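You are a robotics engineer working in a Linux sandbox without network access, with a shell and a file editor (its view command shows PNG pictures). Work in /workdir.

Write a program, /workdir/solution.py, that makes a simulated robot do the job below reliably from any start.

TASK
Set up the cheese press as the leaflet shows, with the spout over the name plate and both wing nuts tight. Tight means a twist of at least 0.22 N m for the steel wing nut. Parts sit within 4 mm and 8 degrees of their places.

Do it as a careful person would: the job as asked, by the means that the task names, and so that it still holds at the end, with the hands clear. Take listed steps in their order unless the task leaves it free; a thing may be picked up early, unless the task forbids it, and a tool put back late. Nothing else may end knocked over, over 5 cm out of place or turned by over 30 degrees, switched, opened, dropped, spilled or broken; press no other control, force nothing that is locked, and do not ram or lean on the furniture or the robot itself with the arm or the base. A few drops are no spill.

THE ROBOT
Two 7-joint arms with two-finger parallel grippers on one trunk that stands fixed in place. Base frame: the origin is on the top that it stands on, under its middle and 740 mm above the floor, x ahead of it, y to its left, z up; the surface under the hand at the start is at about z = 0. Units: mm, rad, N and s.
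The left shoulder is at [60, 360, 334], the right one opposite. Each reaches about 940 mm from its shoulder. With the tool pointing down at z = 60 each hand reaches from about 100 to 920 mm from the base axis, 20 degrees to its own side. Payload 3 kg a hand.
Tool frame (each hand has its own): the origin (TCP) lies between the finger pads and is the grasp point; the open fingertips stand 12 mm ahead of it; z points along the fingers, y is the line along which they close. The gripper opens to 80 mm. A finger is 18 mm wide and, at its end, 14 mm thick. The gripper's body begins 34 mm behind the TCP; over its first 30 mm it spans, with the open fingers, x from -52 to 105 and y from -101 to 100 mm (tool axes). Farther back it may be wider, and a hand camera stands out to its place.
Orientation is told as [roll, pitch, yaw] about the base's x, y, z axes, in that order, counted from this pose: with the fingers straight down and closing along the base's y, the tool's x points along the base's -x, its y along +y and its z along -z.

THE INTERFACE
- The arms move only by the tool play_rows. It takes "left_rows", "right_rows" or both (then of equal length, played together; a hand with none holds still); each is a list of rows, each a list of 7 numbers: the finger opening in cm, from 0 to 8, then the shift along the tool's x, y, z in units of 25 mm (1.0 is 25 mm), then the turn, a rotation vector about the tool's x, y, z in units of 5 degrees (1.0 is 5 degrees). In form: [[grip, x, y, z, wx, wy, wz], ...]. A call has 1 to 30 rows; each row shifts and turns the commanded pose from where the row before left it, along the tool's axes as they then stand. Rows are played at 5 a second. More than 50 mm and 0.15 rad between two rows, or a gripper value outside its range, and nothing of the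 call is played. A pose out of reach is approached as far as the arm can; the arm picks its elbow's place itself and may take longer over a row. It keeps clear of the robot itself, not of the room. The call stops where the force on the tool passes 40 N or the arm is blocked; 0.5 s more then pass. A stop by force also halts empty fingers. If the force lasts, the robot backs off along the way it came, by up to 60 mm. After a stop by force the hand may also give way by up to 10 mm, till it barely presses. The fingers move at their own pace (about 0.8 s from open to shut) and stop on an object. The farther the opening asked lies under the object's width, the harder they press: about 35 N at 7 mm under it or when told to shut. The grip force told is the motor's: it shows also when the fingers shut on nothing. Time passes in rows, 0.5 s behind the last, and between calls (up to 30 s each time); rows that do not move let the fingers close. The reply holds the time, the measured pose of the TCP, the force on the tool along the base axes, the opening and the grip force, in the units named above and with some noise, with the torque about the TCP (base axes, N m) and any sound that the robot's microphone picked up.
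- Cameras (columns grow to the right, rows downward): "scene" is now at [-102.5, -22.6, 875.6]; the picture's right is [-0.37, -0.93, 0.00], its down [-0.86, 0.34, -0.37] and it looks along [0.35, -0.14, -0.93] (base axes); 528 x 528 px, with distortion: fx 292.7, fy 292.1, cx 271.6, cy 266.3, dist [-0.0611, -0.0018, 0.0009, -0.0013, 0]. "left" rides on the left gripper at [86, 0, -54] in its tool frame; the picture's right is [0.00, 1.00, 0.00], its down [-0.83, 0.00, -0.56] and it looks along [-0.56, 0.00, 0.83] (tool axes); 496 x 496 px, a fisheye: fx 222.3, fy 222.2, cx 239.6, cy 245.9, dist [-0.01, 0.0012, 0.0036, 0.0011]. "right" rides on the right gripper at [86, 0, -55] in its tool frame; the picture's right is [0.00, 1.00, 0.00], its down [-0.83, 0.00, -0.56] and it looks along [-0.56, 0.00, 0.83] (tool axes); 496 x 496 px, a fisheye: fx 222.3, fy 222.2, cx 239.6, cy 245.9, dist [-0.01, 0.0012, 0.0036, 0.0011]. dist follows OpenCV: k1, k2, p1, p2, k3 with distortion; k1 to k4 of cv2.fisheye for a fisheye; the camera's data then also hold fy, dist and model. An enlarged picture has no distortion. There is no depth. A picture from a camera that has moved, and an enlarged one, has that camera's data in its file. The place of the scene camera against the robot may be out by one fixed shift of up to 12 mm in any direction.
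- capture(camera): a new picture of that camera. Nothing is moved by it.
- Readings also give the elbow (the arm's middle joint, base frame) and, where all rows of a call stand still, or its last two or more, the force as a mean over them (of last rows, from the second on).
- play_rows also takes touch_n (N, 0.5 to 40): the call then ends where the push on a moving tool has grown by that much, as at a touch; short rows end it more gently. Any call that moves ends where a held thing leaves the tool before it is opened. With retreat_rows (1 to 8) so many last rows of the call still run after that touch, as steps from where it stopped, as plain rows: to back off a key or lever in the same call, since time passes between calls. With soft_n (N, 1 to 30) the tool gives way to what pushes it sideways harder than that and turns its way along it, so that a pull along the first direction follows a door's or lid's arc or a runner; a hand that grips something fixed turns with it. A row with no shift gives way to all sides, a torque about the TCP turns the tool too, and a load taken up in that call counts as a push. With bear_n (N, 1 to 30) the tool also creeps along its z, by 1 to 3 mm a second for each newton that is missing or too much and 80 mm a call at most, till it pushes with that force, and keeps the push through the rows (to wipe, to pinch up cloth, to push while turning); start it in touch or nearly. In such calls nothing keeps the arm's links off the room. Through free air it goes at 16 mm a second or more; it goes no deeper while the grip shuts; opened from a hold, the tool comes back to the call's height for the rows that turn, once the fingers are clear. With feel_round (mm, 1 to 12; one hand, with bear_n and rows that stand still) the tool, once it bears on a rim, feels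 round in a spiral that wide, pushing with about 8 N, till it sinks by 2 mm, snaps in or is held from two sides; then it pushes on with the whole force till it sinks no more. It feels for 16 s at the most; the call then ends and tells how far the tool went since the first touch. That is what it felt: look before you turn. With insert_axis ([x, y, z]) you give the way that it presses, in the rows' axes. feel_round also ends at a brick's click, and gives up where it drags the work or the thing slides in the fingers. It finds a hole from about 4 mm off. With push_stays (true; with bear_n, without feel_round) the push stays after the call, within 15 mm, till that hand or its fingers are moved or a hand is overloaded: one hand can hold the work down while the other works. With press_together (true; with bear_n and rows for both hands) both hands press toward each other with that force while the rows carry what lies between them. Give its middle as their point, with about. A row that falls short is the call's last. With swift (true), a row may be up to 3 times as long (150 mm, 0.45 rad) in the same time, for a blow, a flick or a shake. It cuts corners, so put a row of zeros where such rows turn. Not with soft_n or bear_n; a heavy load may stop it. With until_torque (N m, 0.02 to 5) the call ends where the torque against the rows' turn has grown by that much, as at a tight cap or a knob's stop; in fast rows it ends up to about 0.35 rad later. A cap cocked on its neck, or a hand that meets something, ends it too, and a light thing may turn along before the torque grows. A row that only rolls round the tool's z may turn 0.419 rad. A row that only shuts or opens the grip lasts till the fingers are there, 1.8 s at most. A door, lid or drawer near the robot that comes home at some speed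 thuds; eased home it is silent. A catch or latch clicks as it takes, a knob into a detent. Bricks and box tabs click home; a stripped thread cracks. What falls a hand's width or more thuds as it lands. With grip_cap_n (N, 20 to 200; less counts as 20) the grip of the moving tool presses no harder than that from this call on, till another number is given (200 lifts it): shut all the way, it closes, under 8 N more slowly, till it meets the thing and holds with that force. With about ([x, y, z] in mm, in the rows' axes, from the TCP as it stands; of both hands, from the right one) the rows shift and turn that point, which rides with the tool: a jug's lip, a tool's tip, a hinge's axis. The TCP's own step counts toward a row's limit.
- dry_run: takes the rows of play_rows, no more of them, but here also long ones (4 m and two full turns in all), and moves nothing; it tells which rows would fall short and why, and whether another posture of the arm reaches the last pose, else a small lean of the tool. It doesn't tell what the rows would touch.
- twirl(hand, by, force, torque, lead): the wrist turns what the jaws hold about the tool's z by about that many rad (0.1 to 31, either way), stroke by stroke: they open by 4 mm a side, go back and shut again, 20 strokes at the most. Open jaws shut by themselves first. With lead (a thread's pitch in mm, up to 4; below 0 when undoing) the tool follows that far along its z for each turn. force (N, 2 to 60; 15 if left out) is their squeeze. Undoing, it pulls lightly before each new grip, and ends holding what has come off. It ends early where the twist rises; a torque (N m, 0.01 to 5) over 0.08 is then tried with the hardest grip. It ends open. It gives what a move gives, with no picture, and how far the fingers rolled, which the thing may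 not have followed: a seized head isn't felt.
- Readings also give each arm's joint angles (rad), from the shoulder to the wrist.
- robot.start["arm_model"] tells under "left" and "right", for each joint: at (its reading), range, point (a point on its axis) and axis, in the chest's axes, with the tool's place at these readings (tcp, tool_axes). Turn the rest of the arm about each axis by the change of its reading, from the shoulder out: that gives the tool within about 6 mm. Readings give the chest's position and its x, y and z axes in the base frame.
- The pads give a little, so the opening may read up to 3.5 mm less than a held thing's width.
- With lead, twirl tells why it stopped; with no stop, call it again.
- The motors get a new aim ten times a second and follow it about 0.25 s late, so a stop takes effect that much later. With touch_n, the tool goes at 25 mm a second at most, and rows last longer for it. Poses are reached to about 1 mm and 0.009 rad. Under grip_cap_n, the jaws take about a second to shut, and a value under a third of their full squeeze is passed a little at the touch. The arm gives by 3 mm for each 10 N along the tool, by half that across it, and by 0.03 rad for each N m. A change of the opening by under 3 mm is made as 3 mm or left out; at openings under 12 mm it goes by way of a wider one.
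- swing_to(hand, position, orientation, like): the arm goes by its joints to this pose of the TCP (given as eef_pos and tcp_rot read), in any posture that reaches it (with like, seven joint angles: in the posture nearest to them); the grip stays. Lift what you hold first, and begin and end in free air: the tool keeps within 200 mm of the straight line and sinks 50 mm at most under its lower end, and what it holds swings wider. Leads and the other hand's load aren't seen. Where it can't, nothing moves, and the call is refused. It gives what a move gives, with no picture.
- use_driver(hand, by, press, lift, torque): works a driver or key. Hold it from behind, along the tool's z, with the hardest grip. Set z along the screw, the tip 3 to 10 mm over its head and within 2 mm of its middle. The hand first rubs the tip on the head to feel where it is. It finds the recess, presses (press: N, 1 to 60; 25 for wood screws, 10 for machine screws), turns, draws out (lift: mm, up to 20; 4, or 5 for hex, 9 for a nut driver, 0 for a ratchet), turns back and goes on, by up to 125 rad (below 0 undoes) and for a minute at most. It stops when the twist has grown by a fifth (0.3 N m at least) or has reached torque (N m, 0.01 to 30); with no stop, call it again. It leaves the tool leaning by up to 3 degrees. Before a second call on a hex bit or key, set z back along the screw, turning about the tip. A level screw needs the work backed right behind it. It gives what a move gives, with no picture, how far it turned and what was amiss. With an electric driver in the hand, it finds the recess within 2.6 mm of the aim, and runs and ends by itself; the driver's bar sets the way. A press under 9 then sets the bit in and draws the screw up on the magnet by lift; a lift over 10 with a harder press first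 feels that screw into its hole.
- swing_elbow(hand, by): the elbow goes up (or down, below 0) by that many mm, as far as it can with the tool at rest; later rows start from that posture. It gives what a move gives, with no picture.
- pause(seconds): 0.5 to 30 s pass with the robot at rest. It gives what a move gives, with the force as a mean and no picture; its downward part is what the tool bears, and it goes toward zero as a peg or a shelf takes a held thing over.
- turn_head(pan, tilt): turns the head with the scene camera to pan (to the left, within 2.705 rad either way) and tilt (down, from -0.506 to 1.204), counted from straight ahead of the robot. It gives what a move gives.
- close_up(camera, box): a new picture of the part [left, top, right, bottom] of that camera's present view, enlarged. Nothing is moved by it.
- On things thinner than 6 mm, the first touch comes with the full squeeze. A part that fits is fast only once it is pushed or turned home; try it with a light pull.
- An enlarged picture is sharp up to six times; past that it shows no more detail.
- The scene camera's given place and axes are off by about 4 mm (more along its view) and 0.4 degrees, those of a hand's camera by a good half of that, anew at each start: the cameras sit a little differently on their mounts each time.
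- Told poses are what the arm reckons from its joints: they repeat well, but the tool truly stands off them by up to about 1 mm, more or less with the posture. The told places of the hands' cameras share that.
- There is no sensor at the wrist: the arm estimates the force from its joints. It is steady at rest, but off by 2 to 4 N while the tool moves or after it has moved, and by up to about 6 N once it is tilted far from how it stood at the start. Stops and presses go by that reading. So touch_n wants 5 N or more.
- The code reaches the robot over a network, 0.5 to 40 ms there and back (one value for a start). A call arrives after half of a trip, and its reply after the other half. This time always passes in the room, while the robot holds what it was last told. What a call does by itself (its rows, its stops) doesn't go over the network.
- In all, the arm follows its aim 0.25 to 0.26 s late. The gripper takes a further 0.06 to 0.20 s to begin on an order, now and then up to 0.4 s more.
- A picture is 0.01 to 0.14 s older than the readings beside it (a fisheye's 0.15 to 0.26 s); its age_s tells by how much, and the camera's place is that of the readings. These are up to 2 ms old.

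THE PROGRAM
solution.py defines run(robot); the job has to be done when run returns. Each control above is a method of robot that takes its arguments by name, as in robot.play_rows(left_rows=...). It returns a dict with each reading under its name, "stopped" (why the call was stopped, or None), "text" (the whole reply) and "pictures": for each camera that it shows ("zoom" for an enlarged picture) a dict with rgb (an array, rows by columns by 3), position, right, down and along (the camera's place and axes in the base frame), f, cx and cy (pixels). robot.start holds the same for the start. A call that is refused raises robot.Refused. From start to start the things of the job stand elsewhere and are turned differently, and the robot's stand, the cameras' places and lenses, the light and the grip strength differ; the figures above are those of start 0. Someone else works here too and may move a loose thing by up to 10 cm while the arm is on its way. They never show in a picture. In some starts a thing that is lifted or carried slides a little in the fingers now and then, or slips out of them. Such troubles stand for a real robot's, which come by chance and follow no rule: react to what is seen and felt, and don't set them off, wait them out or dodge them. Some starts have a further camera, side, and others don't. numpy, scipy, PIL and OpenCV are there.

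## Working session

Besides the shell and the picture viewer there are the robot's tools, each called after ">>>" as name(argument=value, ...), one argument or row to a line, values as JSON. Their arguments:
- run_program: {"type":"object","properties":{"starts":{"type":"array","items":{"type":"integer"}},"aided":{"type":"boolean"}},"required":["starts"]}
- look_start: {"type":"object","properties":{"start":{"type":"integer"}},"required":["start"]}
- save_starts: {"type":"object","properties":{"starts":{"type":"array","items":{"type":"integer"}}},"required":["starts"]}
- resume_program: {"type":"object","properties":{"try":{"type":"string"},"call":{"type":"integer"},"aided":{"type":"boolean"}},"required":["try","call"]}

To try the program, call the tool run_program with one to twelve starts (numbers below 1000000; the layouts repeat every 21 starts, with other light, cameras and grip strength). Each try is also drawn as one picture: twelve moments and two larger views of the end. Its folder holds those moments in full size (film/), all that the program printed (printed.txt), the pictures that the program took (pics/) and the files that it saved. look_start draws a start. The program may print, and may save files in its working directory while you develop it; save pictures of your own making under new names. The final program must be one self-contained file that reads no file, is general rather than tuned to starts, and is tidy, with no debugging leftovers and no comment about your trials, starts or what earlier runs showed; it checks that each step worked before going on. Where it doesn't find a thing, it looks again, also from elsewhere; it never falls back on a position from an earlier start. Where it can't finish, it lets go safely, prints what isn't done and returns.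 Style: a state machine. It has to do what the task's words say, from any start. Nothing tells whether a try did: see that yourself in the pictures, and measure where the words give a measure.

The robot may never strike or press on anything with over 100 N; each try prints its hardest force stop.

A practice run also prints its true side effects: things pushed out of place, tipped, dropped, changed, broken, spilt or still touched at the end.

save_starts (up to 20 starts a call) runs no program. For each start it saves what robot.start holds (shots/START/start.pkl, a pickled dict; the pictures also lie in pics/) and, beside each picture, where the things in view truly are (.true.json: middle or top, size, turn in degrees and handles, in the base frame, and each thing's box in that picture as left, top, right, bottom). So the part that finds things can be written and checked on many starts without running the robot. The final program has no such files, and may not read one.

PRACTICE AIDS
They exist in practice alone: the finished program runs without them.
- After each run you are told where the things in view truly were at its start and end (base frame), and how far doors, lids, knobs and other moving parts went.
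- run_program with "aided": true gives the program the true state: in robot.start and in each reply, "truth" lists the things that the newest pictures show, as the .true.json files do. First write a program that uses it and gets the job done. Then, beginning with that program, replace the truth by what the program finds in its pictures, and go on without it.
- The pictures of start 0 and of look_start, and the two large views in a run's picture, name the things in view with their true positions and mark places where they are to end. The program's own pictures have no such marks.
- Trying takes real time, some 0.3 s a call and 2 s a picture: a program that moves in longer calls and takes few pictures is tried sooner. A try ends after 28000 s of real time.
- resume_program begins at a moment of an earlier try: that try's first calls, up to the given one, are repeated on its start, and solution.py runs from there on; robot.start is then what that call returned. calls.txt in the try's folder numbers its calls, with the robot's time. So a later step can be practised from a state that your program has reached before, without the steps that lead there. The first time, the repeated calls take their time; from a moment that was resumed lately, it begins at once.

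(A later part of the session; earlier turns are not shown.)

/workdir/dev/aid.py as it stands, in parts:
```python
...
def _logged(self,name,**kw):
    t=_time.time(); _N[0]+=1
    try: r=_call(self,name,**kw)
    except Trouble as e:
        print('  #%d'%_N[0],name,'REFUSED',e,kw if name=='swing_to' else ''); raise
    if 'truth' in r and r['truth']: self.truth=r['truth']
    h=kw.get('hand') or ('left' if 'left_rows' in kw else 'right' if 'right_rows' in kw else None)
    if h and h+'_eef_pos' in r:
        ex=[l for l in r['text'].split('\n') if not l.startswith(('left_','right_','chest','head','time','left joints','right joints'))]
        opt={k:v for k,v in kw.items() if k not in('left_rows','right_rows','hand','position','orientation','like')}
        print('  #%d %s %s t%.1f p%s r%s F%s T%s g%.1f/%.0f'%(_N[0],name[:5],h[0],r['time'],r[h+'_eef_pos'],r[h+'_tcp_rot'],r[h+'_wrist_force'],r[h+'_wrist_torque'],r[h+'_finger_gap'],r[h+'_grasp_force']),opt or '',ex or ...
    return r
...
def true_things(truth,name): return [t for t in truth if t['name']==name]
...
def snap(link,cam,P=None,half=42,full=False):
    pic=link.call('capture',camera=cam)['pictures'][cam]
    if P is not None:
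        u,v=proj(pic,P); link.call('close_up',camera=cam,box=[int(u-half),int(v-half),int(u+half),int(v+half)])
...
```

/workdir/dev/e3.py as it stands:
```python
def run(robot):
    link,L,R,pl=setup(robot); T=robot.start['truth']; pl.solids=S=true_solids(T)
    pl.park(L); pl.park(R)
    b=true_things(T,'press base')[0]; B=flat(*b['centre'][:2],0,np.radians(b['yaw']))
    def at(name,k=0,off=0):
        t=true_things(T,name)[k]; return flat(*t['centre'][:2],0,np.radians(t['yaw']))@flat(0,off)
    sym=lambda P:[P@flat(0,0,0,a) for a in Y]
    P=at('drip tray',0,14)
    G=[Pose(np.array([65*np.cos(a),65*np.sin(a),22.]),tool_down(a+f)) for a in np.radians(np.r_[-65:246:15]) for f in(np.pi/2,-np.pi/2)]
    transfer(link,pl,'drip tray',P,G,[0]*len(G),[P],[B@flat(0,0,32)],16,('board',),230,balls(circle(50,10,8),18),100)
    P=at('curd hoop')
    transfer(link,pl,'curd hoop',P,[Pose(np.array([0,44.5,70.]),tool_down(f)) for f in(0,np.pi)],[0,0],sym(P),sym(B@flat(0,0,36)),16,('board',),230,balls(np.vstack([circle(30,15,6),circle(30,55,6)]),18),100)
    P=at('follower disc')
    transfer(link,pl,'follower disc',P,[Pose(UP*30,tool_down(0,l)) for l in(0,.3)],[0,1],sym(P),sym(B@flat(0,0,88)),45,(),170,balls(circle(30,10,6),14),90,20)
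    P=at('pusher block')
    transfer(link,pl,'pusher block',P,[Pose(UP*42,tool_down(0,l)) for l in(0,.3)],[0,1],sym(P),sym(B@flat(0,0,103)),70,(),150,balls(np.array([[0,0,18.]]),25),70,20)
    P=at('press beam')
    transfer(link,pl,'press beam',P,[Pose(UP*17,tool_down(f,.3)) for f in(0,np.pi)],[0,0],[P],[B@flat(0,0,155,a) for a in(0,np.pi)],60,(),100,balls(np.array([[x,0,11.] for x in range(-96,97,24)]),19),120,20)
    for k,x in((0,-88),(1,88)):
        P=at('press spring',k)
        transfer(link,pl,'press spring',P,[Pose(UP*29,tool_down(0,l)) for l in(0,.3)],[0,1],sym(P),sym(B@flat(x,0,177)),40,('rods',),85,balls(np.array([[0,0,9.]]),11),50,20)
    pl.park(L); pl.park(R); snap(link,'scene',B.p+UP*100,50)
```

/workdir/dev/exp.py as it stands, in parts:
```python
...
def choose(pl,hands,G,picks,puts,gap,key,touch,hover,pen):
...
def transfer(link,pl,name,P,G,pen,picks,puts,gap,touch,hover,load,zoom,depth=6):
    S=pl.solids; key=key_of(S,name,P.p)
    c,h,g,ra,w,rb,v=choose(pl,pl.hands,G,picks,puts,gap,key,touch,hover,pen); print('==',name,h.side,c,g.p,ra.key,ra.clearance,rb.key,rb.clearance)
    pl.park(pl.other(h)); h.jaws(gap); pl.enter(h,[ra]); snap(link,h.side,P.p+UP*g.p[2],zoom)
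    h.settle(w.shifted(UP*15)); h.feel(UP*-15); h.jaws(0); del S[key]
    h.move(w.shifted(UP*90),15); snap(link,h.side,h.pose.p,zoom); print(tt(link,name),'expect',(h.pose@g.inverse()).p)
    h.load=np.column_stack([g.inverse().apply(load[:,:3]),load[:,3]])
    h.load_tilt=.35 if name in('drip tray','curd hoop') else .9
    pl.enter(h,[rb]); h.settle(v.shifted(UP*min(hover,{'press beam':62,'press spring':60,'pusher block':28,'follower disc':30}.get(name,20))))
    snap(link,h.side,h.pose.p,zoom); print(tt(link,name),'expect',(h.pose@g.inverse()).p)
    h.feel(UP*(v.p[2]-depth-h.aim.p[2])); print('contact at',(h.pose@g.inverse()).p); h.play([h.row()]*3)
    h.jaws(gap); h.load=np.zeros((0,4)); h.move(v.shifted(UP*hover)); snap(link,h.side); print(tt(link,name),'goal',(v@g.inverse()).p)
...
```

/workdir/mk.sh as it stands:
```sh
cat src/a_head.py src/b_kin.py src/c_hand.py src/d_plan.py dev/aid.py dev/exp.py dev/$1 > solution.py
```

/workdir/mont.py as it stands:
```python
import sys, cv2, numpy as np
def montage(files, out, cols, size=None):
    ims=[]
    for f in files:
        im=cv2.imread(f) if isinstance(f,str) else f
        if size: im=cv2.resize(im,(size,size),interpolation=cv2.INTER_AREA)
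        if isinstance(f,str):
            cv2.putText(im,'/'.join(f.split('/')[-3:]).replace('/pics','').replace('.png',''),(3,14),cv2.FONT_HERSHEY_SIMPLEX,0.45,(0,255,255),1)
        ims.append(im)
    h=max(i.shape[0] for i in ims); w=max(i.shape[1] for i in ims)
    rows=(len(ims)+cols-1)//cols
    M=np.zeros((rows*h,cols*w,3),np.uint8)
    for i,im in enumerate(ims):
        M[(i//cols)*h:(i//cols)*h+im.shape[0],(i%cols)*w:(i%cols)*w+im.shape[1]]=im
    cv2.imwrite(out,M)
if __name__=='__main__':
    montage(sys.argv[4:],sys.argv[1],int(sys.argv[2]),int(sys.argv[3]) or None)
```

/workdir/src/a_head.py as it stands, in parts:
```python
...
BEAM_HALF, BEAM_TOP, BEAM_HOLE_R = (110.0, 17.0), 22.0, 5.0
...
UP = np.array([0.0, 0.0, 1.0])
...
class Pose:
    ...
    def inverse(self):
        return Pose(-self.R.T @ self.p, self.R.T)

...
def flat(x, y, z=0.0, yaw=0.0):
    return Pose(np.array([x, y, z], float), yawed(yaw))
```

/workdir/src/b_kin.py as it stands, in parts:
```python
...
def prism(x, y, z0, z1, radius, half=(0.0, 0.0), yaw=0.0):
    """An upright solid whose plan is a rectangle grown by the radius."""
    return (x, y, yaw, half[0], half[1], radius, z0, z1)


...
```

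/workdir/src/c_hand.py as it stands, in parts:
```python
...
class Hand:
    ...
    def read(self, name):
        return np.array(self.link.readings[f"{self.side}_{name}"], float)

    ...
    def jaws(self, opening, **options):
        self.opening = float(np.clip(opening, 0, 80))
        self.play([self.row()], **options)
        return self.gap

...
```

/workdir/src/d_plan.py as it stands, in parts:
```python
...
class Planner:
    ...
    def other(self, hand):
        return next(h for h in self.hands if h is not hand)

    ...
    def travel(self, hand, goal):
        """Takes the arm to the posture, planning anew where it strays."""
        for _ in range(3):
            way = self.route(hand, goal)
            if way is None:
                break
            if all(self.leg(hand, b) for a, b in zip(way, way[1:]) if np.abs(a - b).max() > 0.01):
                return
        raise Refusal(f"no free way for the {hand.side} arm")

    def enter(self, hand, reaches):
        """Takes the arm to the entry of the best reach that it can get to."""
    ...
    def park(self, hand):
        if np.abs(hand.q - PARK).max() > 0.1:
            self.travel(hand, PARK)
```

>>> run_program(
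  starts=[0],
  aided=true,
)

```text
start 0: the program ran to its end; ended at 195 s after 171 calls; force stops 0; side effects: none; picture: runs/016_start0/film.png
truly, at the start (base frame, mm): press base middle [311.0, -94.0, 110.0], turned -93.0 degrees; drip tray middle [141.0, 159.0, 10.0], turned -54.0 degrees; curd hoop middle [522.0, -27.0, 38.0], turned 119.0 degrees; follower disc middle [173.0, -608.0, 18.0], turned -178.0 degrees; pusher block middle [327.0, 158.0, 26.0], turned -165.0 degrees; press beam middle [407.0, -448.0, 11.0], turned 57.0 degrees; press spring middle [288.0, -387.0, 16.0], turned 48.0 degrees; press spring middle [215.0, -255.0, 16.0], turned 158.0 degrees; steel wing nut middle [142.0, -194.0, 9.0], turned -22.0 degrees; steel wing nut middle [261.0, -504.0, 9.0], turned 119.0 degrees; cheese press leaflet middle [653.0, -365.0, 133.0], turned -91.0 degrees; canning jar middle [690.0, 280.0, 84.0], turned -76.0 degrees; canning jar middle [620.0, -730.0, 63.0], turned -104.0 degrees; canning jar middle [680.0, 400.0, 63.0], turned -90.0 degrees
truly, at the end (base frame, mm): press base middle [315.0, -97.0, 110.0], turned -91.0 degrees; drip tray middle [203.0, 160.0, 10.0], turned -54.0 degrees; curd hoop middle [315.0, -97.0, 70.0], turned 89.0 degrees; follower disc middle [316.0, -98.0, 98.0], turned 149.0 degrees; pusher block middle [316.0, -97.0, 118.0], turned 179.0 degrees; press beam middle [315.0, -98.0, 155.0], turned -91.0 degrees; press spring middle [316.0, -10.0, 182.0], turned -24.0 degrees; press spring middle [-1.0, -111.0, 9.0], turned 111.0 degrees; steel wing nut middle [142.0, -194.0, 9.0], turned -22.0 degrees; steel wing nut middle [261.0, -504.0, 9.0], turned 119.0 degrees
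   
  #150 play_ l t172.6 p[214.8, -255.5, 43.7] r[-0.003, 0.3, 1.448] F[0.1, 0.9, -0.1] T[-0.3, 0.06, -0.08] g39.6/0   
  #151 play_ l t173.3 p[214.8, -254.6, 44.2] r[0.006, 0.298, 1.45] F[-0.7, 0.8, -1.5] T[-0.34, -0.02, -0.08] g39.6/0   
  #152 play_ l t174.4 p[215.0, -254.8, 29.6] r[0.006, 0.298, 1.45] F[0.7, 1.3, -0.4] T[-0.22, 0.17, 0.03] g39.6/0 {'touch_n': 6.0}  
  #153 play_ l t175.6 p[215.0, -254.8, 29.6] r[0.006, 0.298, 1.45] F[0.3, 1.2, -0.4] T[-0.2, 0.14, 0.01] g17.0/35   
  #154 play_ l t177.5 p[215.0, -254.5, 118.6] r[0.005, 0.298, 1.452] F[-1.0, 0.5, -2.1] T[-0.28, -0.02, -0.28] g17.0/35   
[([315.0, -6.0, 178.0], -26.0, 2, [161.0, 194.0]), ([214.0, -255.0, 105.0], 157.0, 0, [89.0, 121.0])] expect [ 214.87 -254.43   89.6 ]
  #157 swing l t181.9 p[611.9, -138.8, 318.0] r[-0.002, 0.005, -1.689] F[-0.6, 1.3, -1.9] T[-0.21, -0.07, -0.13] g17.0/35   qerr 0.03
  #158 swing l t183.8 p[306.3, -182.3, 290.8] r[0.0, 0.305, -1.103] F[0.0, -0.1, -1.4] T[0.06, 0.01, 0.03] g17.0/35   qerr 0.01
  #159 play_ l t184.6 p[306.3, -182.0, 266.4] r[0.002, 0.302, -1.103] F[-0.5, -0.3, -0.4] T[-0.04, 0.08, -0.13] g17.0/35   
  #160 play_ l t185.3 p[306.5, -182.0, 265.8] r[0.002, 0.302, -1.095] F[0.1, -0.3, -0.7] T[0.01, 0.14, -0.13] g17.0/35   
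[([317.0, -9.0, 178.0], -23.0, 3, [161.0, 194.0]), ([306.0, -182.0, 252.0], 12.0, 0, [236.0, 268.0])] expect [ 306.52 -181.92  236.8 ]
  #163 play_ l t186.9 p[306.4, -181.7, 249.5] r[0.002, 0.302, -1.095] F[-0.5, -0.6, 0.5] T[-0.02, 0.08, 0.02] g16.8/35 {'touch_n': 6.0} ["stopped in row 5 (left hand): the force on the tool changed by as much as was asked; the commanded pose now lies on the row's line, as far along as the tool got"] 
contact at [ 306.42 -181.62  220.5 ]
  #164 play_ l t188.0 p[306.2, -181.7, 249.5] r[0.002, 0.302, -1.095] F[-0.7, -0.6, -0.1] T[-0.03, 0.08, 0.01] g16.8/35   
  #165 play_ l t189.2 p[306.2, -181.7, 249.5] r[0.002, 0.302, -1.095] F[-0.5, -0.5, 0.1] T[-0.03, 0.1, 0.02] g39.8/0  ['heard: thud'] 
  #166 play_ l t190.3 p[306.8, -181.5, 290.6] r[-0.005, 0.297, -1.105] F[-0.3, -0.9, -1.2] T[0.08, 0.05, -0.18] g39.8/0   
[([316.0, -10.0, 182.0], -24.0, 0, [166.0, 198.0]), ([-1.0, -111.0, 9.0], 111.0, 90, [-3.0, 21.0])] goal [ 306.39 -181.88  177.  ]
  #168 swing l t192.7 p[499.8, 75.4, 520.5] r[0.002, 0.148, -0.555] F[-0.4, -0.8, -1.1] T[0.08, 0.1, 0.0] g39.8/0   qerr 0.06
  #169 swing l t195.1 p[422.3, 359.9, 699.4] r[-0.003, -0.002, 0.002] F[-0.4, -1.2, -0.4] T[0.11, -0.1, -0.02] g39.8/0   qerr 0.00
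```

```bash
cd /workdir; d=$(ls -d runs/* | tail -1); echo $d; grep -v '^  #' $d/printed.txt | cut -c1-250; grep -c REFUSED $d/printed.txt; grep "touch_n" $d/printed.txt | cut -c1-260; ls $d/pics/*.png | xargs -n1 basename | tr '\n' ' '
```

```text
runs/016_start0
== drip tray right 3.8955671215507053 [-11.29  64.01  22.  ] [ 0.81  0.75  0.5   1.99 -0.65  0.57 -0.61] 24.584503173828125 [ 1.2   0.3  -0.39  2.63  0.45  0.26 -1.31] 10.061027526855469
[([203.0, 160.0, 10.0], -54.0, 0, [0.0, 20.0])] expect [152.53 166.13  89.07]
[([203.0, 160.0, 10.0], -54.0, 0, [0.0, 20.0])] expect [310.91 -94.22  51.44]
contact at [310.5  -94.28  26.24]
[([203.0, 160.0, 10.0], -54.0, 0, [0.0, 20.0])] goal [311. -94.  32.]
== curd hoop left 0.5503584307102134 [ 0.  44.5 70. ] [ 0.77  0.56 -0.    2.02  0.    0.56 -0.03] 26.874046325683594 [ 1.15  0.28  0.    2.37 -0.    0.48 -0.21] 29.452392578125
[([522.0, -28.0, 127.0], 118.0, 1, [89.0, 166.0])] expect [522.01 -27.18  89.82]
[([310.0, -94.0, 93.0], 87.0, 1, [55.0, 131.0])] expect [310.79 -94.05  55.57]
contact at [311.36 -94.22  31.62]
[([310.0, -95.0, 70.0], 86.0, 0, [32.0, 107.0])] goal [311. -94.  36.]
== follower disc right 4.2597878940035345 [ 0.  0. 30.] [-0.83  0.39 -0.54  2.66 -2.18 -0.24 -0.49] 29.0 [ 0.81 -0.06 -0.    2.84 -0.    0.36  0.08] 35.857505798339844
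[([173.0, -608.0, 108.0], -178.0, 0, [90.0, 126.0])] expect [ 173.08 -607.93   90.3 ]
[([312.0, -94.0, 136.0], 146.0, 0, [118.0, 154.0])] expect [311.28 -94.   118.5 ]
contact at [310.94 -94.06  79.7 ]
[([311.0, -94.0, 98.0], 147.0, 0, [80.0, 115.0])] goal [311. -94.  88.]
== pusher block right 0.8605653218658409 [ 0.  0. 42.] [ 1.09  0.59 -0.    2.07  0.    0.48  0.05] 24.0 [ 0.78 -0.16  0.03  2.83  0.01  0.46  0.07] 35.857513427734375
[([327.0, 157.0, 117.0], -165.0, 0, [91.0, 143.0])] expect [327.17 157.31  90.1 ]
[([311.0, -94.0, 158.0], 177.0, 0, [132.0, 184.0])] expect [311.06 -94.14 131.1 ]
contact at [311.56 -93.74  91.1 ]
[([312.0, -94.0, 118.0], 177.0, 0, [92.0, 144.0])] goal [311. -94. 103.]
== press beam right 5.979037614998996 [ 0.  0. 17.] [-0.28  0.34  0.11  2.66  1.45  0.24  0.53] 10.061025619506836 [ 0.89 -0.13 -0.01  2.65 -0.23  0.88 -0.47] 13.011056900024414
[([407.0, -448.0, 101.0], 57.0, 0, [90.0, 112.0])] expect [ 406.67 -448.38   90.1 ]
[([311.0, -94.0, 229.0], -93.0, 0, [218.0, 240.0])] expect [310.8  -94.23 217.2 ]
contact at [310.8 -94.1 143.8]
[([311.0, -94.0, 155.0], -93.0, 0, [144.0, 166.0])] goal [311. -94. 155.]
== press spring left 2.7638488167177346 [ 0.  0. 29.] [ 1.02  1.26  0.37  0.91 -0.07  1.03  1.5 ] 22.34949493408203 [0.95 0.04 0.   2.33 0.04 1.07 0.09] 19.15265655517578
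[([288.0, -388.0, 106.0], 46.0, 0, [90.0, 122.0]), ([215.0, -255.0, 16.0], 158.0, 0, [0.0, 32.0])] expect [ 288.6 -387.4   89.9]
[([316.0, -7.0, 254.0], -20.0, 1, [238.0, 270.0]), ([215.0, -255.0, 16.0], 158.0, 0, [0.0, 32.0])] expect [315.83  -6.38 237.6 ]
contact at [316.03  -6.58 161.1 ]
[([315.0, -6.0, 178.0], -26.0, 2, [161.0, 194.0]), ([215.0, -255.0, 16.0], 158.0, 0, [0.0, 32.0])] goal [315.61  -6.12 177.  ]
== press spring left 2.834438456854914 [ 0.  0. 29.] [ 0.9   0.75  0.36  2.01 -0.51  0.17 -3.21] 20.531814575195312 [1.14 0.45 0.   1.74 0.01 1.26 0.04] 19.15265655517578
[([315.0, -6.0, 178.0], -26.0, 2, [161.0, 194.0]), ([214.0, -255.0, 105.0], 157.0, 0, [89.0, 121.0])] expect [ 214.87 -254.43   89.6 ]
[([317.0, -9.0, 178.0], -23.0, 3, [161.0, 194.0]), ([306.0, -182.0, 252.0], 12.0, 0, [236.0, 268.0])] expect [ 306.52 -181.92  236.8 ]
contact at [ 306.42 -181.62  220.5 ]
[([316.0, -10.0, 182.0], -24.0, 0, [166.0, 198.0]), ([-1.0, -111.0, 9.0], 111.0, 90, [-3.0, 21.0])] goal [ 306.39 -181.88  177.  ]
1
  #11 play_ r t13.6 p[197.5, 214.4, 32.5] r[0.0, 0.0, 2.372] F[-0.6, -0.5, 2.6] T[0.04, 0.04, 0.19] g15.6/0 {'touch_n': 6.0} ["stopped in row 3 (right hand): the force on the tool changed by as much as was asked; the commanded pose now lies on the row's line, 
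  #23 play_ r t25.5 p[375.0, -86.4, 48.3] r[-0.001, -0.002, 1.693] F[0.4, 0.7, 2.6] T[-0.22, 0.08, 0.04] g0.0/27 {'touch_n': 6.0}  
  #35 play_ l t40.9 p[490.1, -58.1, 70.2] r[0.0, 0.0, -0.806] F[0.5, 0.8, 0.5] T[0.03, 0.24, 0.08] g15.8/0 {'touch_n': 6.0}  
  #44 play_ l t49.4 p[267.5, -103.6, 101.4] r[0.005, 0.0, -1.36] F[0.1, 0.2, -0.7] T[0.01, 0.15, -0.01] g4.0/35 {'touch_n': 6.0}  
  #56 play_ r t66.0 p[173.3, -607.9, 29.9] r[0.001, -0.002, 1.342] F[-0.3, 1.2, 2.1] T[-0.12, 0.04, 0.13] g45.0/0 {'touch_n': 6.0}  
  #71 play_ r t83.5 p[310.9, -94.1, 109.7] r[0.0, -0.002, 0.731] F[-1.9, 0.2, 3.4] T[-0.06, -0.13, 0.12] g22.8/35 {'touch_n': 6.0} ["stopped in row 9 (right hand): the force on the tool changed by as much as was asked; the commanded pose now lies on the row's 
  #83 play_ r t95.7 p[327.1, 158.2, 41.4] r[0.0, 0.002, 1.049] F[-1.7, -0.4, 1.5] T[0.0, -0.11, 0.17] g69.8/0 {'touch_n': 6.0}  
  #93 play_ r t106.8 p[311.7, -93.9, 133.1] r[0.005, 0.0, 0.735] F[-3.6, 1.3, 1.9] T[-0.18, -0.24, 0.08] g40.6/35 {'touch_n': 6.0} ["stopped in row 10 (right hand): the force on the tool changed by as much as was asked; the commanded pose now lies on the row's
  #103 play_ r t116.9 p[407.0, -447.9, 16.5] r[-0.002, 0.3, -2.148] F[-0.6, -0.1, 3.2] T[-0.18, 0.09, 0.02] g59.6/0 {'touch_n': 6.0}  
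  #113 play_ r t130.0 p[310.8, -94.1, 160.8] r[0.0, 0.3, 1.517] F[-1.8, 2.2, 3.4] T[0.14, -0.19, 0.12] g34.0/35 {'touch_n': 6.0} ["stopped in row 17 (right hand): the force on the tool changed by as much as was asked; the commanded pose now lies on the row's l
  #127 play_ l t145.7 p[288.0, -387.1, 28.2] r[0.0, 0.301, 0.319] F[-1.3, 0.6, -0.1] T[-0.19, -0.02, 0.01] g39.8/0 {'touch_n': 6.0}  
  #139 play_ l t159.1 p[316.1, -6.4, 190.1] r[-0.006, 0.297, -0.84] F[-0.1, -0.3, 0.2] T[-0.01, 0.15, -0.05] g16.6/35 {'touch_n': 6.0} ["stopped in row 17 (left hand): the force on the tool changed by as much as was asked; the commanded pose now lies on the ro
  #152 play_ l t174.4 p[215.0, -254.8, 29.6] r[0.006, 0.298, 1.45] F[0.7, 1.3, -0.4] T[-0.22, 0.17, 0.03] g39.6/0 {'touch_n': 6.0}  
  #163 play_ l t186.9 p[306.4, -181.7, 249.5] r[0.002, 0.302, -1.095] F[-0.5, -0.6, 0.5] T[-0.02, 0.08, 0.02] g16.8/35 {'touch_n': 6.0} ["stopped in row 5 (left hand): the force on the tool changed by as much as was asked; the commanded pose now lies on the ro
000_left.png 000_right.png 000_scene.png 007_right.png 008_zoom.png 016_right.png 017_zoom.png 024_right.png 025_zoom.png 031_right.png 037_left.png 038_zoom.png 044_left.png 045_zoom.png 049_left.png 050_zoom.png 056_left.png 063_right.png 064_zoom.png 070_right.png 071_zoom.png 082_right.png 083_zoom.png 089_right.png 092_right.png 093_zoom.png 102_right.png 103_zoom.png 107_right.png 108_zoom.png 114_right.png 118_right.png 119_zoom.png 125_right.png 126_zoom.png 130_right.png 131_zoom.png 137_right.png 143_left.png 144_zoom.png 152_left.png 153_zoom.png 160_left.png 161_zoom.png 167_left.png 171_left.png 172_zoom.png 180_left.png 181_zoom.png 187_left.png 188_zoom.png 193_left.png 197_scene.png 198_zoom.png 
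```

```bash
cd /workdir; d=runs/016_start0; python mont.py pics/m1.png 4 400 $d/pics/{093,103,119,131,144,153,161,172,181,188,198}_zoom.png $d/pics/160_left.png; sed -n '/#140/,/#157/p' $d/printed.txt | grep '#' | cut -c1-170
```

```text
  #140 play_ l t160.2 p[315.7, -6.3, 190.2] r[-0.006, 0.297, -0.84] F[1.9, -2.1, -0.6] T[0.01, 0.23, -0.1] g16.6/35   
  #141 play_ l t161.2 p[315.6, -6.3, 190.1] r[-0.006, 0.297, -0.84] F[-0.2, -0.7, -0.4] T[-0.01, 0.2, -0.09] g39.6/0   
  #142 play_ l t162.7 p[315.2, -5.7, 291.7] r[-0.002, 0.304, -0.838] F[-0.1, -0.5, -2.0] T[0.06, 0.07, -0.2] g39.6/0   
  #144 play_ l t164.1 p[315.3, -5.8, 291.3] r[-0.002, 0.304, -0.838] F[0.2, -0.6, -2.1] T[0.07, 0.1, -0.19] g39.6/0   
  #145 swing l t168.0 p[488.4, -270.8, 494.5] r[0.759, 0.23, -2.847] F[-0.3, 4.1, 0.7] T[-0.41, 0.13, -0.43] g39.6/0   qerr 0.03
  #146 swing l t170.5 p[214.3, -255.1, 118.7] r[-0.003, 0.3, 1.447] F[0.0, 0.5, -1.5] T[-0.1, -0.1, -0.06] g39.6/0   qerr 0.06
  #149 play_ l t171.9 p[215.4, -254.7, 43.7] r[-0.003, 0.3, 1.448] F[0.7, 0.0, 0.3] T[-0.2, 0.07, -0.02] g39.6/0   
  #150 play_ l t172.6 p[214.8, -255.5, 43.7] r[-0.003, 0.3, 1.448] F[0.1, 0.9, -0.1] T[-0.3, 0.06, -0.08] g39.6/0   
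  #151 play_ l t173.3 p[214.8, -254.6, 44.2] r[0.006, 0.298, 1.45] F[-0.7, 0.8, -1.5] T[-0.34, -0.02, -0.08] g39.6/0   
  #152 play_ l t174.4 p[215.0, -254.8, 29.6] r[0.006, 0.298, 1.45] F[0.7, 1.3, -0.4] T[-0.22, 0.17, 0.03] g39.6/0 {'touch_n': 6.0}  
  #153 play_ l t175.6 p[215.0, -254.8, 29.6] r[0.006, 0.298, 1.45] F[0.3, 1.2, -0.4] T[-0.2, 0.14, 0.01] g17.0/35   
  #154 play_ l t177.5 p[215.0, -254.5, 118.6] r[0.005, 0.298, 1.452] F[-1.0, 0.5, -2.1] T[-0.28, -0.02, -0.28] g17.0/35   
  #157 swing l t181.9 p[611.9, -138.8, 318.0] r[-0.002, 0.005, -1.689] F[-0.6, 1.3, -1.9] T[-0.21, -0.07, -0.13] g17.0/35   qerr 0.03
```

View /workdir/pics/m1.png

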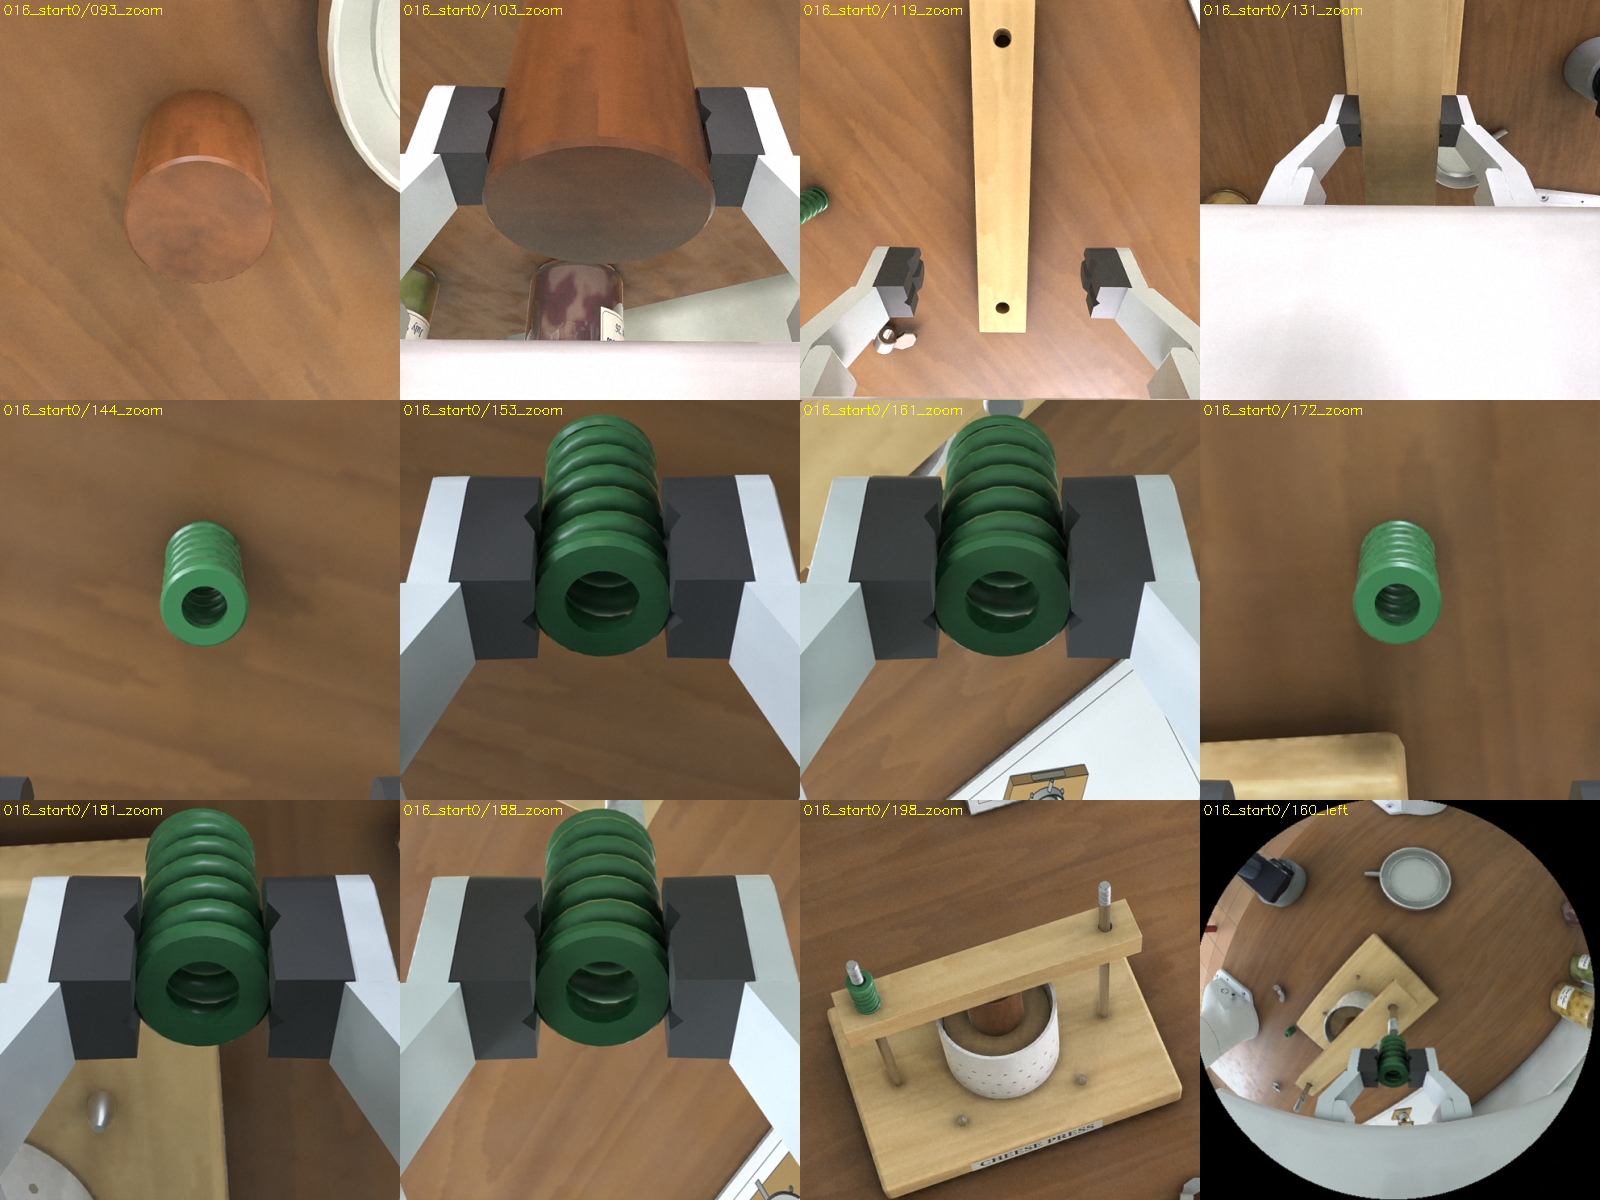

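```bash
cd /workdir; python - <<'E'
p='dev/aid.py'; s=open(p).read()
s=s.replace("""if 'like' in kw else '')""","""if 'like' in kw else '',np.array(r[h+'_joint angles']) if 'like' in kw else '')""")
s=s.replace("if not l.startswith((","if not l.startswith(('xx',").replace("ex=[l for","ex=[l[:230] for")
open(p,'w').write(s)
p='dev/exp.py'; s=open(p).read()
s=s.replace("""    c,h,g,ra,w,rb,v=choose(pl,pl.hands,G,picks,puts,gap,key,touch,hover,pen); print('==',name,h.side,c,g.p,ra.key,ra.clearance,rb.key,rb.clearance)
    pl.park(pl.other(h)); h.jaws(gap); pl.enter(h,[ra]); snap(link,h.side,P.p+UP*g.p[2],zoom)
""","""    for _ in range(3):
        c,h,g,ra,w,rb,v=choose(pl,pl.hands,G,picks,puts,gap,key,touch,hover,pen); print('==',name,h.side,c,g.p,ra.key,ra.clearance,rb.key,rb.clearance)
        pl.park(pl.other(h)); h.jaws(gap); pl.enter(h,[ra]); snap(link,h.side)
        t=min(true_things(link.truth,name),key=lambda t:np.hypot(*(t['centre'][:2]-P.p[:2])))
        N=flat(*t['centre'][:2],0,np.radians(t['yaw']))@flat(0,14 if name=='drip tray' else 0)
        if np.linalg.norm(N.p-P.p)<2: break
        print('MOVED',N.p-P.p); picks=[N@P.inverse()@k for k in picks]; P=N
""")
open(p,'w').write(s)
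s=open('dev/e3.py').read()
for a,b in((',0,88)',',0,84)'),(',0,103)',',0,96)'),(',0,155,',',0,148,'),(',0,177)',',0,170)')): s=s.replace(a,b)
s=s.replace("    P=at('follower disc')","    S['stack']=[prism(*B.p[:2],0,52,67),prism(*B.p[:2],0,111,47)]\n    P=at('follower disc')").replace("45,(),170","45,('stack',),170").replace("70,(),150","70,('stack',),150")
s=s.replace("    for k,x in(","    S['beam']=[prism(*B.p[:2],100,174,1,BEAM_HALF,B.yaw)]\n    for k,x in(").replace("('rods',),85","('rods','beam'),85").replace(",50,20)",",50,-1)").replace(",20)",",3)")
open('dev/e3.py','w').write(s)
E
sh mk.sh e3.py; python -c "import solution"
```

```text
(no output)
```

>>> run_program(
  starts=[0],
  aided=true,
)

```text
start 0: the program ran to its end; ended at 191 s after 167 calls; force stops 0; side effects: none; picture: runs/017_start0/film.png
truly, at the start (base frame, mm): press base middle [311.0, -94.0, 110.0], turned -93.0 degrees; drip tray middle [141.0, 159.0, 10.0], turned -54.0 degrees; curd hoop middle [522.0, -27.0, 38.0], turned 119.0 degrees; follower disc middle [173.0, -608.0, 18.0], turned -178.0 degrees; pusher block middle [327.0, 158.0, 26.0], turned -165.0 degrees; press beam middle [407.0, -448.0, 11.0], turned 57.0 degrees; press spring middle [288.0, -387.0, 16.0], turned 48.0 degrees; press spring middle [215.0, -255.0, 16.0], turned 158.0 degrees; steel wing nut middle [142.0, -194.0, 9.0], turned -22.0 degrees; steel wing nut middle [261.0, -504.0, 9.0], turned 119.0 degrees; cheese press leaflet middle [653.0, -365.0, 133.0], turned -91.0 degrees; canning jar middle [690.0, 280.0, 84.0], turned -76.0 degrees; canning jar middle [620.0, -730.0, 63.0], turned -104.0 degrees; canning jar middle [680.0, 400.0, 63.0], turned -90.0 degrees
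truly, at the end (base frame, mm): press base middle [311.0, -94.0, 110.0], turned -93.0 degrees; drip tray middle [203.0, 157.0, 10.0], turned -54.0 degrees; curd hoop middle [311.0, -94.0, 70.0], turned 87.0 degrees; follower disc middle [312.0, -94.0, 98.0], turned 146.0 degrees; pusher block middle [312.0, -94.0, 118.0], turned 177.0 degrees; press beam middle [311.0, -95.0, 155.0], turned -93.0 degrees; press spring middle [316.0, -7.0, 182.0], turned -19.0 degrees; press spring middle [305.0, -182.0, 182.0], turned -159.0 degrees; steel wing nut middle [142.0, -194.0, 9.0], turned -22.0 degrees; steel wing nut middle [261.0, -504.0, 9.0], turned 119.0 degrees
.6/35    
  #148 play_ l t175.6 p[215.2, -254.4, 119.1] r[0.0, 0.0, -1.951] F[0.0, 0.7, -1.4] T[-0.1, 0.1, -0.33] g17.6/35    
[([316.0, -7.0, 182.0], -19.0, 0, [166.0, 198.0]), ([214.0, -255.0, 106.0], 158.0, 0, [90.0, 122.0])] expect [ 215.2 -254.4   90.1]
  #151 swing l t176.9 p[205.6, -199.0, 188.0] r[0.003, -0.002, -1.918] F[-0.8, 0.2, -1.0] T[-0.13, -0.11, -0.16] g17.6/35   qerr 0.00 [ 0.64  0.35  0.7   2.1  -0.32  0.79 -0.38]
  #152 swing l t178.7 p[306.2, -181.8, 344.4] r[0.0, 0.004, -1.1] F[-0.7, 0.0, -1.6] T[-0.02, 0.15, -0.17] g17.6/35   qerr 0.05 [ 1.1   0.13  0.05  1.86 -0.01  1.15  0.05]
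  #153 swing l t179.6 p[305.9, -182.3, 283.4] r[0.002, 0.004, -1.101] F[-0.4, -0.2, -0.3] T[-0.09, -0.08, -0.04] g17.6/34   qerr 0.06 [ 1.09  0.19  0.06  1.95 -0.01  1.    0.05]
  #154 play_ l t180.3 p[306.3, -181.6, 258.6] r[0.002, 0.004, -1.101] F[-1.5, 0.6, 0.1] T[-0.17, -0.02, -0.09] g17.6/35    
  #155 play_ l t181.1 p[306.0, -181.9, 258.9] r[0.002, 0.004, -1.101] F[-0.8, 0.8, -1.3] T[-0.19, 0.16, -0.11] g17.6/35    
  #156 play_ l t181.8 p[306.2, -181.8, 258.9] r[-0.005, -0.002, -1.101] F[-1.5, 0.2, -1.3] T[-0.19, 0.04, -0.12] g17.6/35    
[([316.0, -7.0, 182.0], -19.0, 0, [166.0, 198.0]), ([306.0, -183.0, 246.0], -154.0, 0, [230.0, 262.0])] expect [ 306.1  -181.92  229.9 ]
  #159 play_ l t183.2 p[306.9, -182.2, 246.7] r[-0.005, -0.002, -1.101] F[-0.3, -1.0, -1.6] T[0.02, 0.15, -0.15] g17.6/34 {'touch_n': 6.0} ["stopped in row 4 (left hand): the force on the tool changed by as much as was asked; the commanded pose now lies on the row's line, as far along as the tool got"]  
contact at [ 306.8  -182.32  217.7 ]
  #160 play_ l t184.3 p[306.9, -182.2, 246.7] r[-0.005, -0.002, -1.101] F[-0.2, -1.2, -1.7] T[0.03, 0.15, -0.13] g17.6/35    
  #161 play_ l t185.4 p[306.8, -182.2, 246.6] r[-0.005, -0.002, -1.101] F[-0.2, -1.1, -1.3] T[0.03, 0.16, -0.13] g39.6/0    
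  #162 play_ l t186.6 p[305.9, -181.3, 284.9] r[0.004, -0.005, -1.096] F[0.3, 0.2, -1.5] T[-0.08, 0.14, -0.36] g39.6/0    
[([316.0, -7.0, 182.0], -19.0, 0, [166.0, 198.0]), ([305.0, -182.0, 182.0], -159.0, 0, [166.0, 198.0])] goal [ 306.39 -181.88  170.  ]
  #164 swing l t188.3 p[507.9, 73.1, 512.5] r[0.012, -0.002, -0.545] F[-0.4, -0.2, -1.1] T[0.03, -0.12, -0.18] g39.6/0   qerr 0.02 [ 0.53 -0.08  0.05  1.7  -0.01  1.52  0.03]
  #165 swing l t190.7 p[422.0, 359.2, 700.0] r[-0.002, -0.001, -0.005] F[0.0, -0.4, -1.1] T[0.05, 0.07, -0.13] g39.6/0   qerr 0.00 [ 0.   -0.35  0.    1.45  0.    2.04 -0.  ]
```

```bash
cd /workdir; d=$(ls -d runs/* | tail -1); echo $d; grep -E '^(==|contact|MOVED|Trace)|goal' $d/printed.txt | cut -c1-200; tail -3 $d/calls.txt
```

```text
runs/017_start0
== drip tray right 3.8970071215507054 [-11.29  64.01  22.  ] [ 0.81  0.75  0.5   1.99 -0.65  0.57 -0.61] 24.584503173828125 [ 1.2   0.3  -0.39  2.63  0.45  0.26 -1.31] 10.061027526855469
contact at [310.63 -94.36  25.47]
[([203.0, 157.0, 10.0], -54.0, 0, [0.0, 20.0])] goal [311. -94.  32.]
== curd hoop left 0.5498784307102135 [ 0.  44.5 70. ] [ 0.77  0.56 -0.    2.02  0.    0.56 -0.03] 26.874046325683594 [ 1.15  0.28  0.    2.37 -0.    0.48 -0.21] 29.452392578125
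contact at [311.13 -93.35  31.93]
[([310.0, -94.0, 70.0], 87.0, 0, [32.0, 107.0])] goal [311. -94.  36.]
== follower disc right 4.256179776748259 [ 0.  0. 30.] [-0.83  0.39 -0.54  2.66 -2.18 -0.24 -0.49] 29.0 [ 0.81 -0.04 -0.    2.84 -0.    0.35  0.08] 35.857505798339844
contact at [311.56 -93.66  81.4 ]
[([312.0, -94.0, 98.0], 146.0, 0, [80.0, 115.0])] goal [311. -94.  84.]
== pusher block right 0.8594056519164402 [ 0.  0. 42.] [ 1.09  0.59 -0.    2.07  0.    0.48  0.05] 24.0 [ 0.81 -0.13  0.    2.84  0.    0.44  0.08] 35.857505798339844
contact at [310.99 -93.52  93.3 ]
[([312.0, -94.0, 118.0], 177.0, 0, [92.0, 144.0])] goal [311. -94.  96.]
== press beam right 6.356411231145225 [ 0.  0. 17.] [-0.28  0.34  0.11  2.66  1.45  0.24  0.53] 10.061025619506836 [ 0.89 -0.11 -0.01  2.66 -0.24  0.85 -0.46] 11.545900344848633
contact at [311.18 -94.4  144.6 ]
[([311.0, -95.0, 155.0], -93.0, 0, [144.0, 166.0])] goal [311. -94. 148.]
== press spring left 4.120681470892791 [ 0.  0. 29.] [ 1.02  1.26  0.37  0.91 -0.07  1.03  1.5 ] 22.34949493408203 [0.95 0.05 0.   2.33 0.04 1.06 0.09] 12.489959716796875
contact at [315.96  -6.86 170.8 ]
[([316.0, -7.0, 182.0], -19.0, 0, [166.0, 198.0]), ([215.0, -255.0, 16.0], 158.0, 0, [0.0, 32.0])] goal [315.61  -6.12 170.  ]
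== press spring left 4.266812894809714 [ 0.  0. 29.] [ 0.8   0.84  0.55  1.82 -0.67  0.68 -0.22] 13.170440673828125 [ 1.14  0.3   0.    2.03 -0.    0.81  0.04] 13.0
contact at [ 306.8  -182.32  217.7 ]
[([316.0, -7.0, 182.0], -19.0, 0, [166.0, 198.0]), ([305.0, -182.0, 182.0], -159.0, 0, [166.0, 198.0])] goal [ 306.39 -181.88  170.  ]
164 190.7 s swing_to
165 190.7 s capture
166 190.7 s close_up
```

```bash
cd /workdir; d=runs/017_start0; head -22 $d/printed.txt | cut -c1-250; ls $d/pics/*.png | head -8; python mont.py pics/m1.png 4 400 $(ls $d/pics/*.png | sed -n '4,6p') runs/016_start0/pics/007_right.png runs/016_start0/pics/008_zoom.png runs/016_start0/pics/016_right.png runs/010_start0/pics/00[5-9]_right.png; head -12 runs/016_start0/printed.txt | cut -c1-200
```

```text
  #1 swing l t2.0 p[422.6, 360.0, 700.1] r[-0.002, -0.002, -0.001] F[0.8, 0.3, -0.2] T[0.04, 0.2, -0.11] g80.0/0   qerr 0.02 [ 0.02 -0.35 -0.01  1.45 -0.    2.04  0.  ]
  #2 swing r t4.5 p[422.8, -360.1, 699.8] r[-0.002, -0.002, 0.0] F[-1.8, 2.0, 2.2] T[-0.19, -0.25, -0.02] g80.0/0   qerr 0.02 [-0.02 -0.35  0.01  1.45  0.    2.04 -0.01]
== drip tray right 3.8970071215507054 [-11.29  64.01  22.  ] [ 0.81  0.75  0.5   1.99 -0.65  0.57 -0.61] 24.584503173828125 [ 1.2   0.3  -0.39  2.63  0.45  0.26 -1.31] 10.061027526855469
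  #3 play_ r t6.3 p[422.5, -360.2, 699.6] r[-0.002, 0.0, 0.0] F[-1.5, 1.3, 2.7] T[-0.15, -0.19, -0.11] g15.6/0    
  #4 swing r t8.7 p[545.0, -40.7, 406.2] r[-0.169, 0.147, 1.067] F[-1.0, -0.3, 3.0] T[0.05, -0.06, 0.26] g15.6/0   qerr 0.04 [ 0.3   0.1   0.36  1.75 -0.26  1.37 -0.35]
  #5 swing r t11.1 p[197.7, 213.9, 111.8] r[-0.002, 0.002, 2.374] F[0.0, -0.7, 2.9] T[0.1, -0.11, 0.04] g15.6/0   qerr 0.00 [ 0.71  0.56  0.64  2.05 -0.52  0.7  -0.69]
  #7 play_ r t12.4 p[197.8, 213.9, 37.0] r[-0.002, 0.002, 2.374] F[0.3, 1.0, 2.5] T[-0.05, 0.1, 0.23] g15.6/0    
  #8 play_ r t13.6 p[198.8, 214.0, 32.4] r[-0.002, 0.002, 2.374] F[-0.8, -0.3, 2.7] T[0.02, -0.14, 0.18] g15.6/0 {'touch_n': 6.0} ["stopped in row 3 (right hand): the force on the tool changed by as much as was asked; the commanded pose now lies on t
  #9 play_ r t14.5 p[198.8, 214.0, 32.4] r[-0.002, 0.002, 2.374] F[-1.0, 0.3, 2.1] T[0.05, -0.15, 0.2] g0.0/28    
  #10 play_ r t16.5 p[197.2, 214.1, 112.3] r[-0.002, 0.002, 2.374] F[-0.9, -0.1, 2.5] T[0.05, 0.04, 0.04] g0.0/27    
[([203.0, 157.0, 10.0], -54.0, 0, [0.0, 20.0])] expect [152.13 167.33  90.17]
  #13 swing r t19.6 p[313.1, 18.1, 390.9] r[-0.003, 0.0, 1.848] F[-0.4, -0.5, 2.2] T[0.16, 0.17, 0.2] g0.0/27   qerr 0.04 [ 1.25 -0.33 -0.24  2.26 -0.09  1.2  -0.8 ]
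  #14 swing r t20.8 p[375.9, -86.2, 283.9] r[0.0, 0.0, 1.696] F[-0.6, -0.1, 1.5] T[-0.1, 0.34, 0.08] g0.0/27   qerr 0.05 [ 1.28 -0.39 -0.56  2.55 -0.25  0.94 -0.79]
  #15 play_ r t22.9 p[375.4, -85.6, 73.8] r[0.0, 0.002, 1.696] F[-1.3, 1.2, 2.2] T[-0.02, -0.08, 0.22] g0.0/27    
  #16 play_ r t23.6 p[376.2, -85.9, 74.0] r[0.0, 0.002, 1.688] F[-1.3, -0.1, 2.2] T[0.11, 0.03, 0.07] g0.0/28    
  #17 play_ r t24.3 p[374.8, -86.6, 74.0] r[0.0, 0.002, 1.688] F[-1.2, 0.6, 2.2] T[-0.14, -0.16, 0.13] g0.0/26    
[([203.0, 157.0, 10.0], -54.0, 0, [0.0, 20.0])] expect [310.25 -94.24  52.  ]
  #20 play_ r t26.1 p[375.1, -86.4, 47.6] r[-0.002, -0.004, 1.695] F[0.1, 1.0, 2.9] T[-0.08, -0.06, -0.01] g0.0/27 {'touch_n': 6.0}   
contact at [310.63 -94.36  25.47]
  #21 play_ r t27.2 p[374.8, -86.2, 47.8] r[-0.002, -0.004, 1.693] F[-0.1, 0.9, 3.2] T[-0.06, -0.07, 0.02] g0.0/27    
  #22 play_ r t28.3 p[374.8, -86.2, 47.7] r[-0.002, -0.004, 1.693] F[-0.1, 1.0, 3.2] T[-0.08, -0.08, 0.02] g16.0/0    
  #23 play_ r t30.7 p[376.3, -85.7, 284.0] r[-0.003, -0.004, 1.693] F[-0.2, 0.8, 1.6] T[-0.1, 0.08, 0.18] g16.0/0    
runs/017_start0/pics/000_left.png
runs/017_start0/pics/000_right.png
runs/017_start0/pics/000_scene.png
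runs/017_start0/pics/007_right.png
runs/017_start0/pics/013_right.png
runs/017_start0/pics/014_zoom.png
runs/017_start0/pics/021_right.png
runs/017_start0/pics/022_zoom.png
  #1 swing l t2.1 p[422.4, 360.5, 700.1] r[0.0, 0.0, -0.001] F[0.7, 0.1, -0.2] T[0.07, 0.12, -0.14] g80.0/0   qerr 0.00
  #2 swing r t4.6 p[422.1, -359.7, 700.0] r[-0.002, -0.002, 0.0] F[-1.1, 1.0, 2.9] T[-0.08, -0.19, -0.09] g80.0/0   qerr 0.01
== drip tray right 3.8955671215507053 [-11.29  64.01  22.  ] [ 0.81  0.75  0.5   1.99 -0.65  0.57 -0.61] 24.584503173828125 [ 1.2   0.3  -0.39  2.63  0.45  0.26 -1.31] 10.061027526855469
  #3 play_ r t6.5 p[422.2, -359.9, 699.7] r[-0.002, 0.0, 0.0] F[-1.1, 1.0, 3.0] T[-0.07, -0.21, -0.08] g15.6/0   
  #4 swing r t8.1 p[544.4, -38.8, 405.7] r[-0.178, 0.157, 1.068] F[-1.6, -0.9, 2.2] T[0.11, -0.18, 0.19] g15.6/0   qerr 0.04
  #5 swing r t9.7 p[197.2, 213.7, 111.5] r[0.0, 0.005, 2.374] F[0.0, -1.1, 1.4] T[0.05, 0.03, 0.0] g15.6/0   qerr 0.02
  #8 play_ r t11.1 p[197.3, 213.6, 36.8] r[0.002, 0.0, 2.372] F[-1.6, -1.6, 1.8] T[0.35, 0.0, 0.09] g15.6/0   
  #9 play_ r t11.8 p[197.5, 214.6, 36.8] r[0.002, 0.0, 2.372] F[-1.4, -1.4, 2.0] T[0.3, -0.08, 0.08] g15.6/0   
  #10 play_ r t12.5 p[197.5, 214.6, 36.9] r[0.002, 0.0, 2.372] F[-1.4, -1.5, 2.0] T[0.3, -0.08, 0.09] g15.6/0   
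  #11 play_ r t13.6 p[197.5, 214.4, 32.5] r[0.0, 0.0, 2.372] F[-0.6, -0.5, 2.6] T[0.04, 0.04, 0.19] g15.6/0 {'touch_n': 6.0} ["stopped in row 3 (right hand): the force on the tool changed by as much a
  #12 play_ r t14.8 p[197.6, 214.4, 32.6] r[0.0, 0.0, 2.372] F[0.2, 0.0, 1.8] T[-0.06, 0.04, 0.11] g0.0/27   
  #13 play_ r t16.7 p[197.4, 213.1, 111.2] r[-0.002, 0.0, 2.379] F[-0.7, 0.7, 1.3] T[-0.17, 0.14, -0.03] g0.0/27   
```

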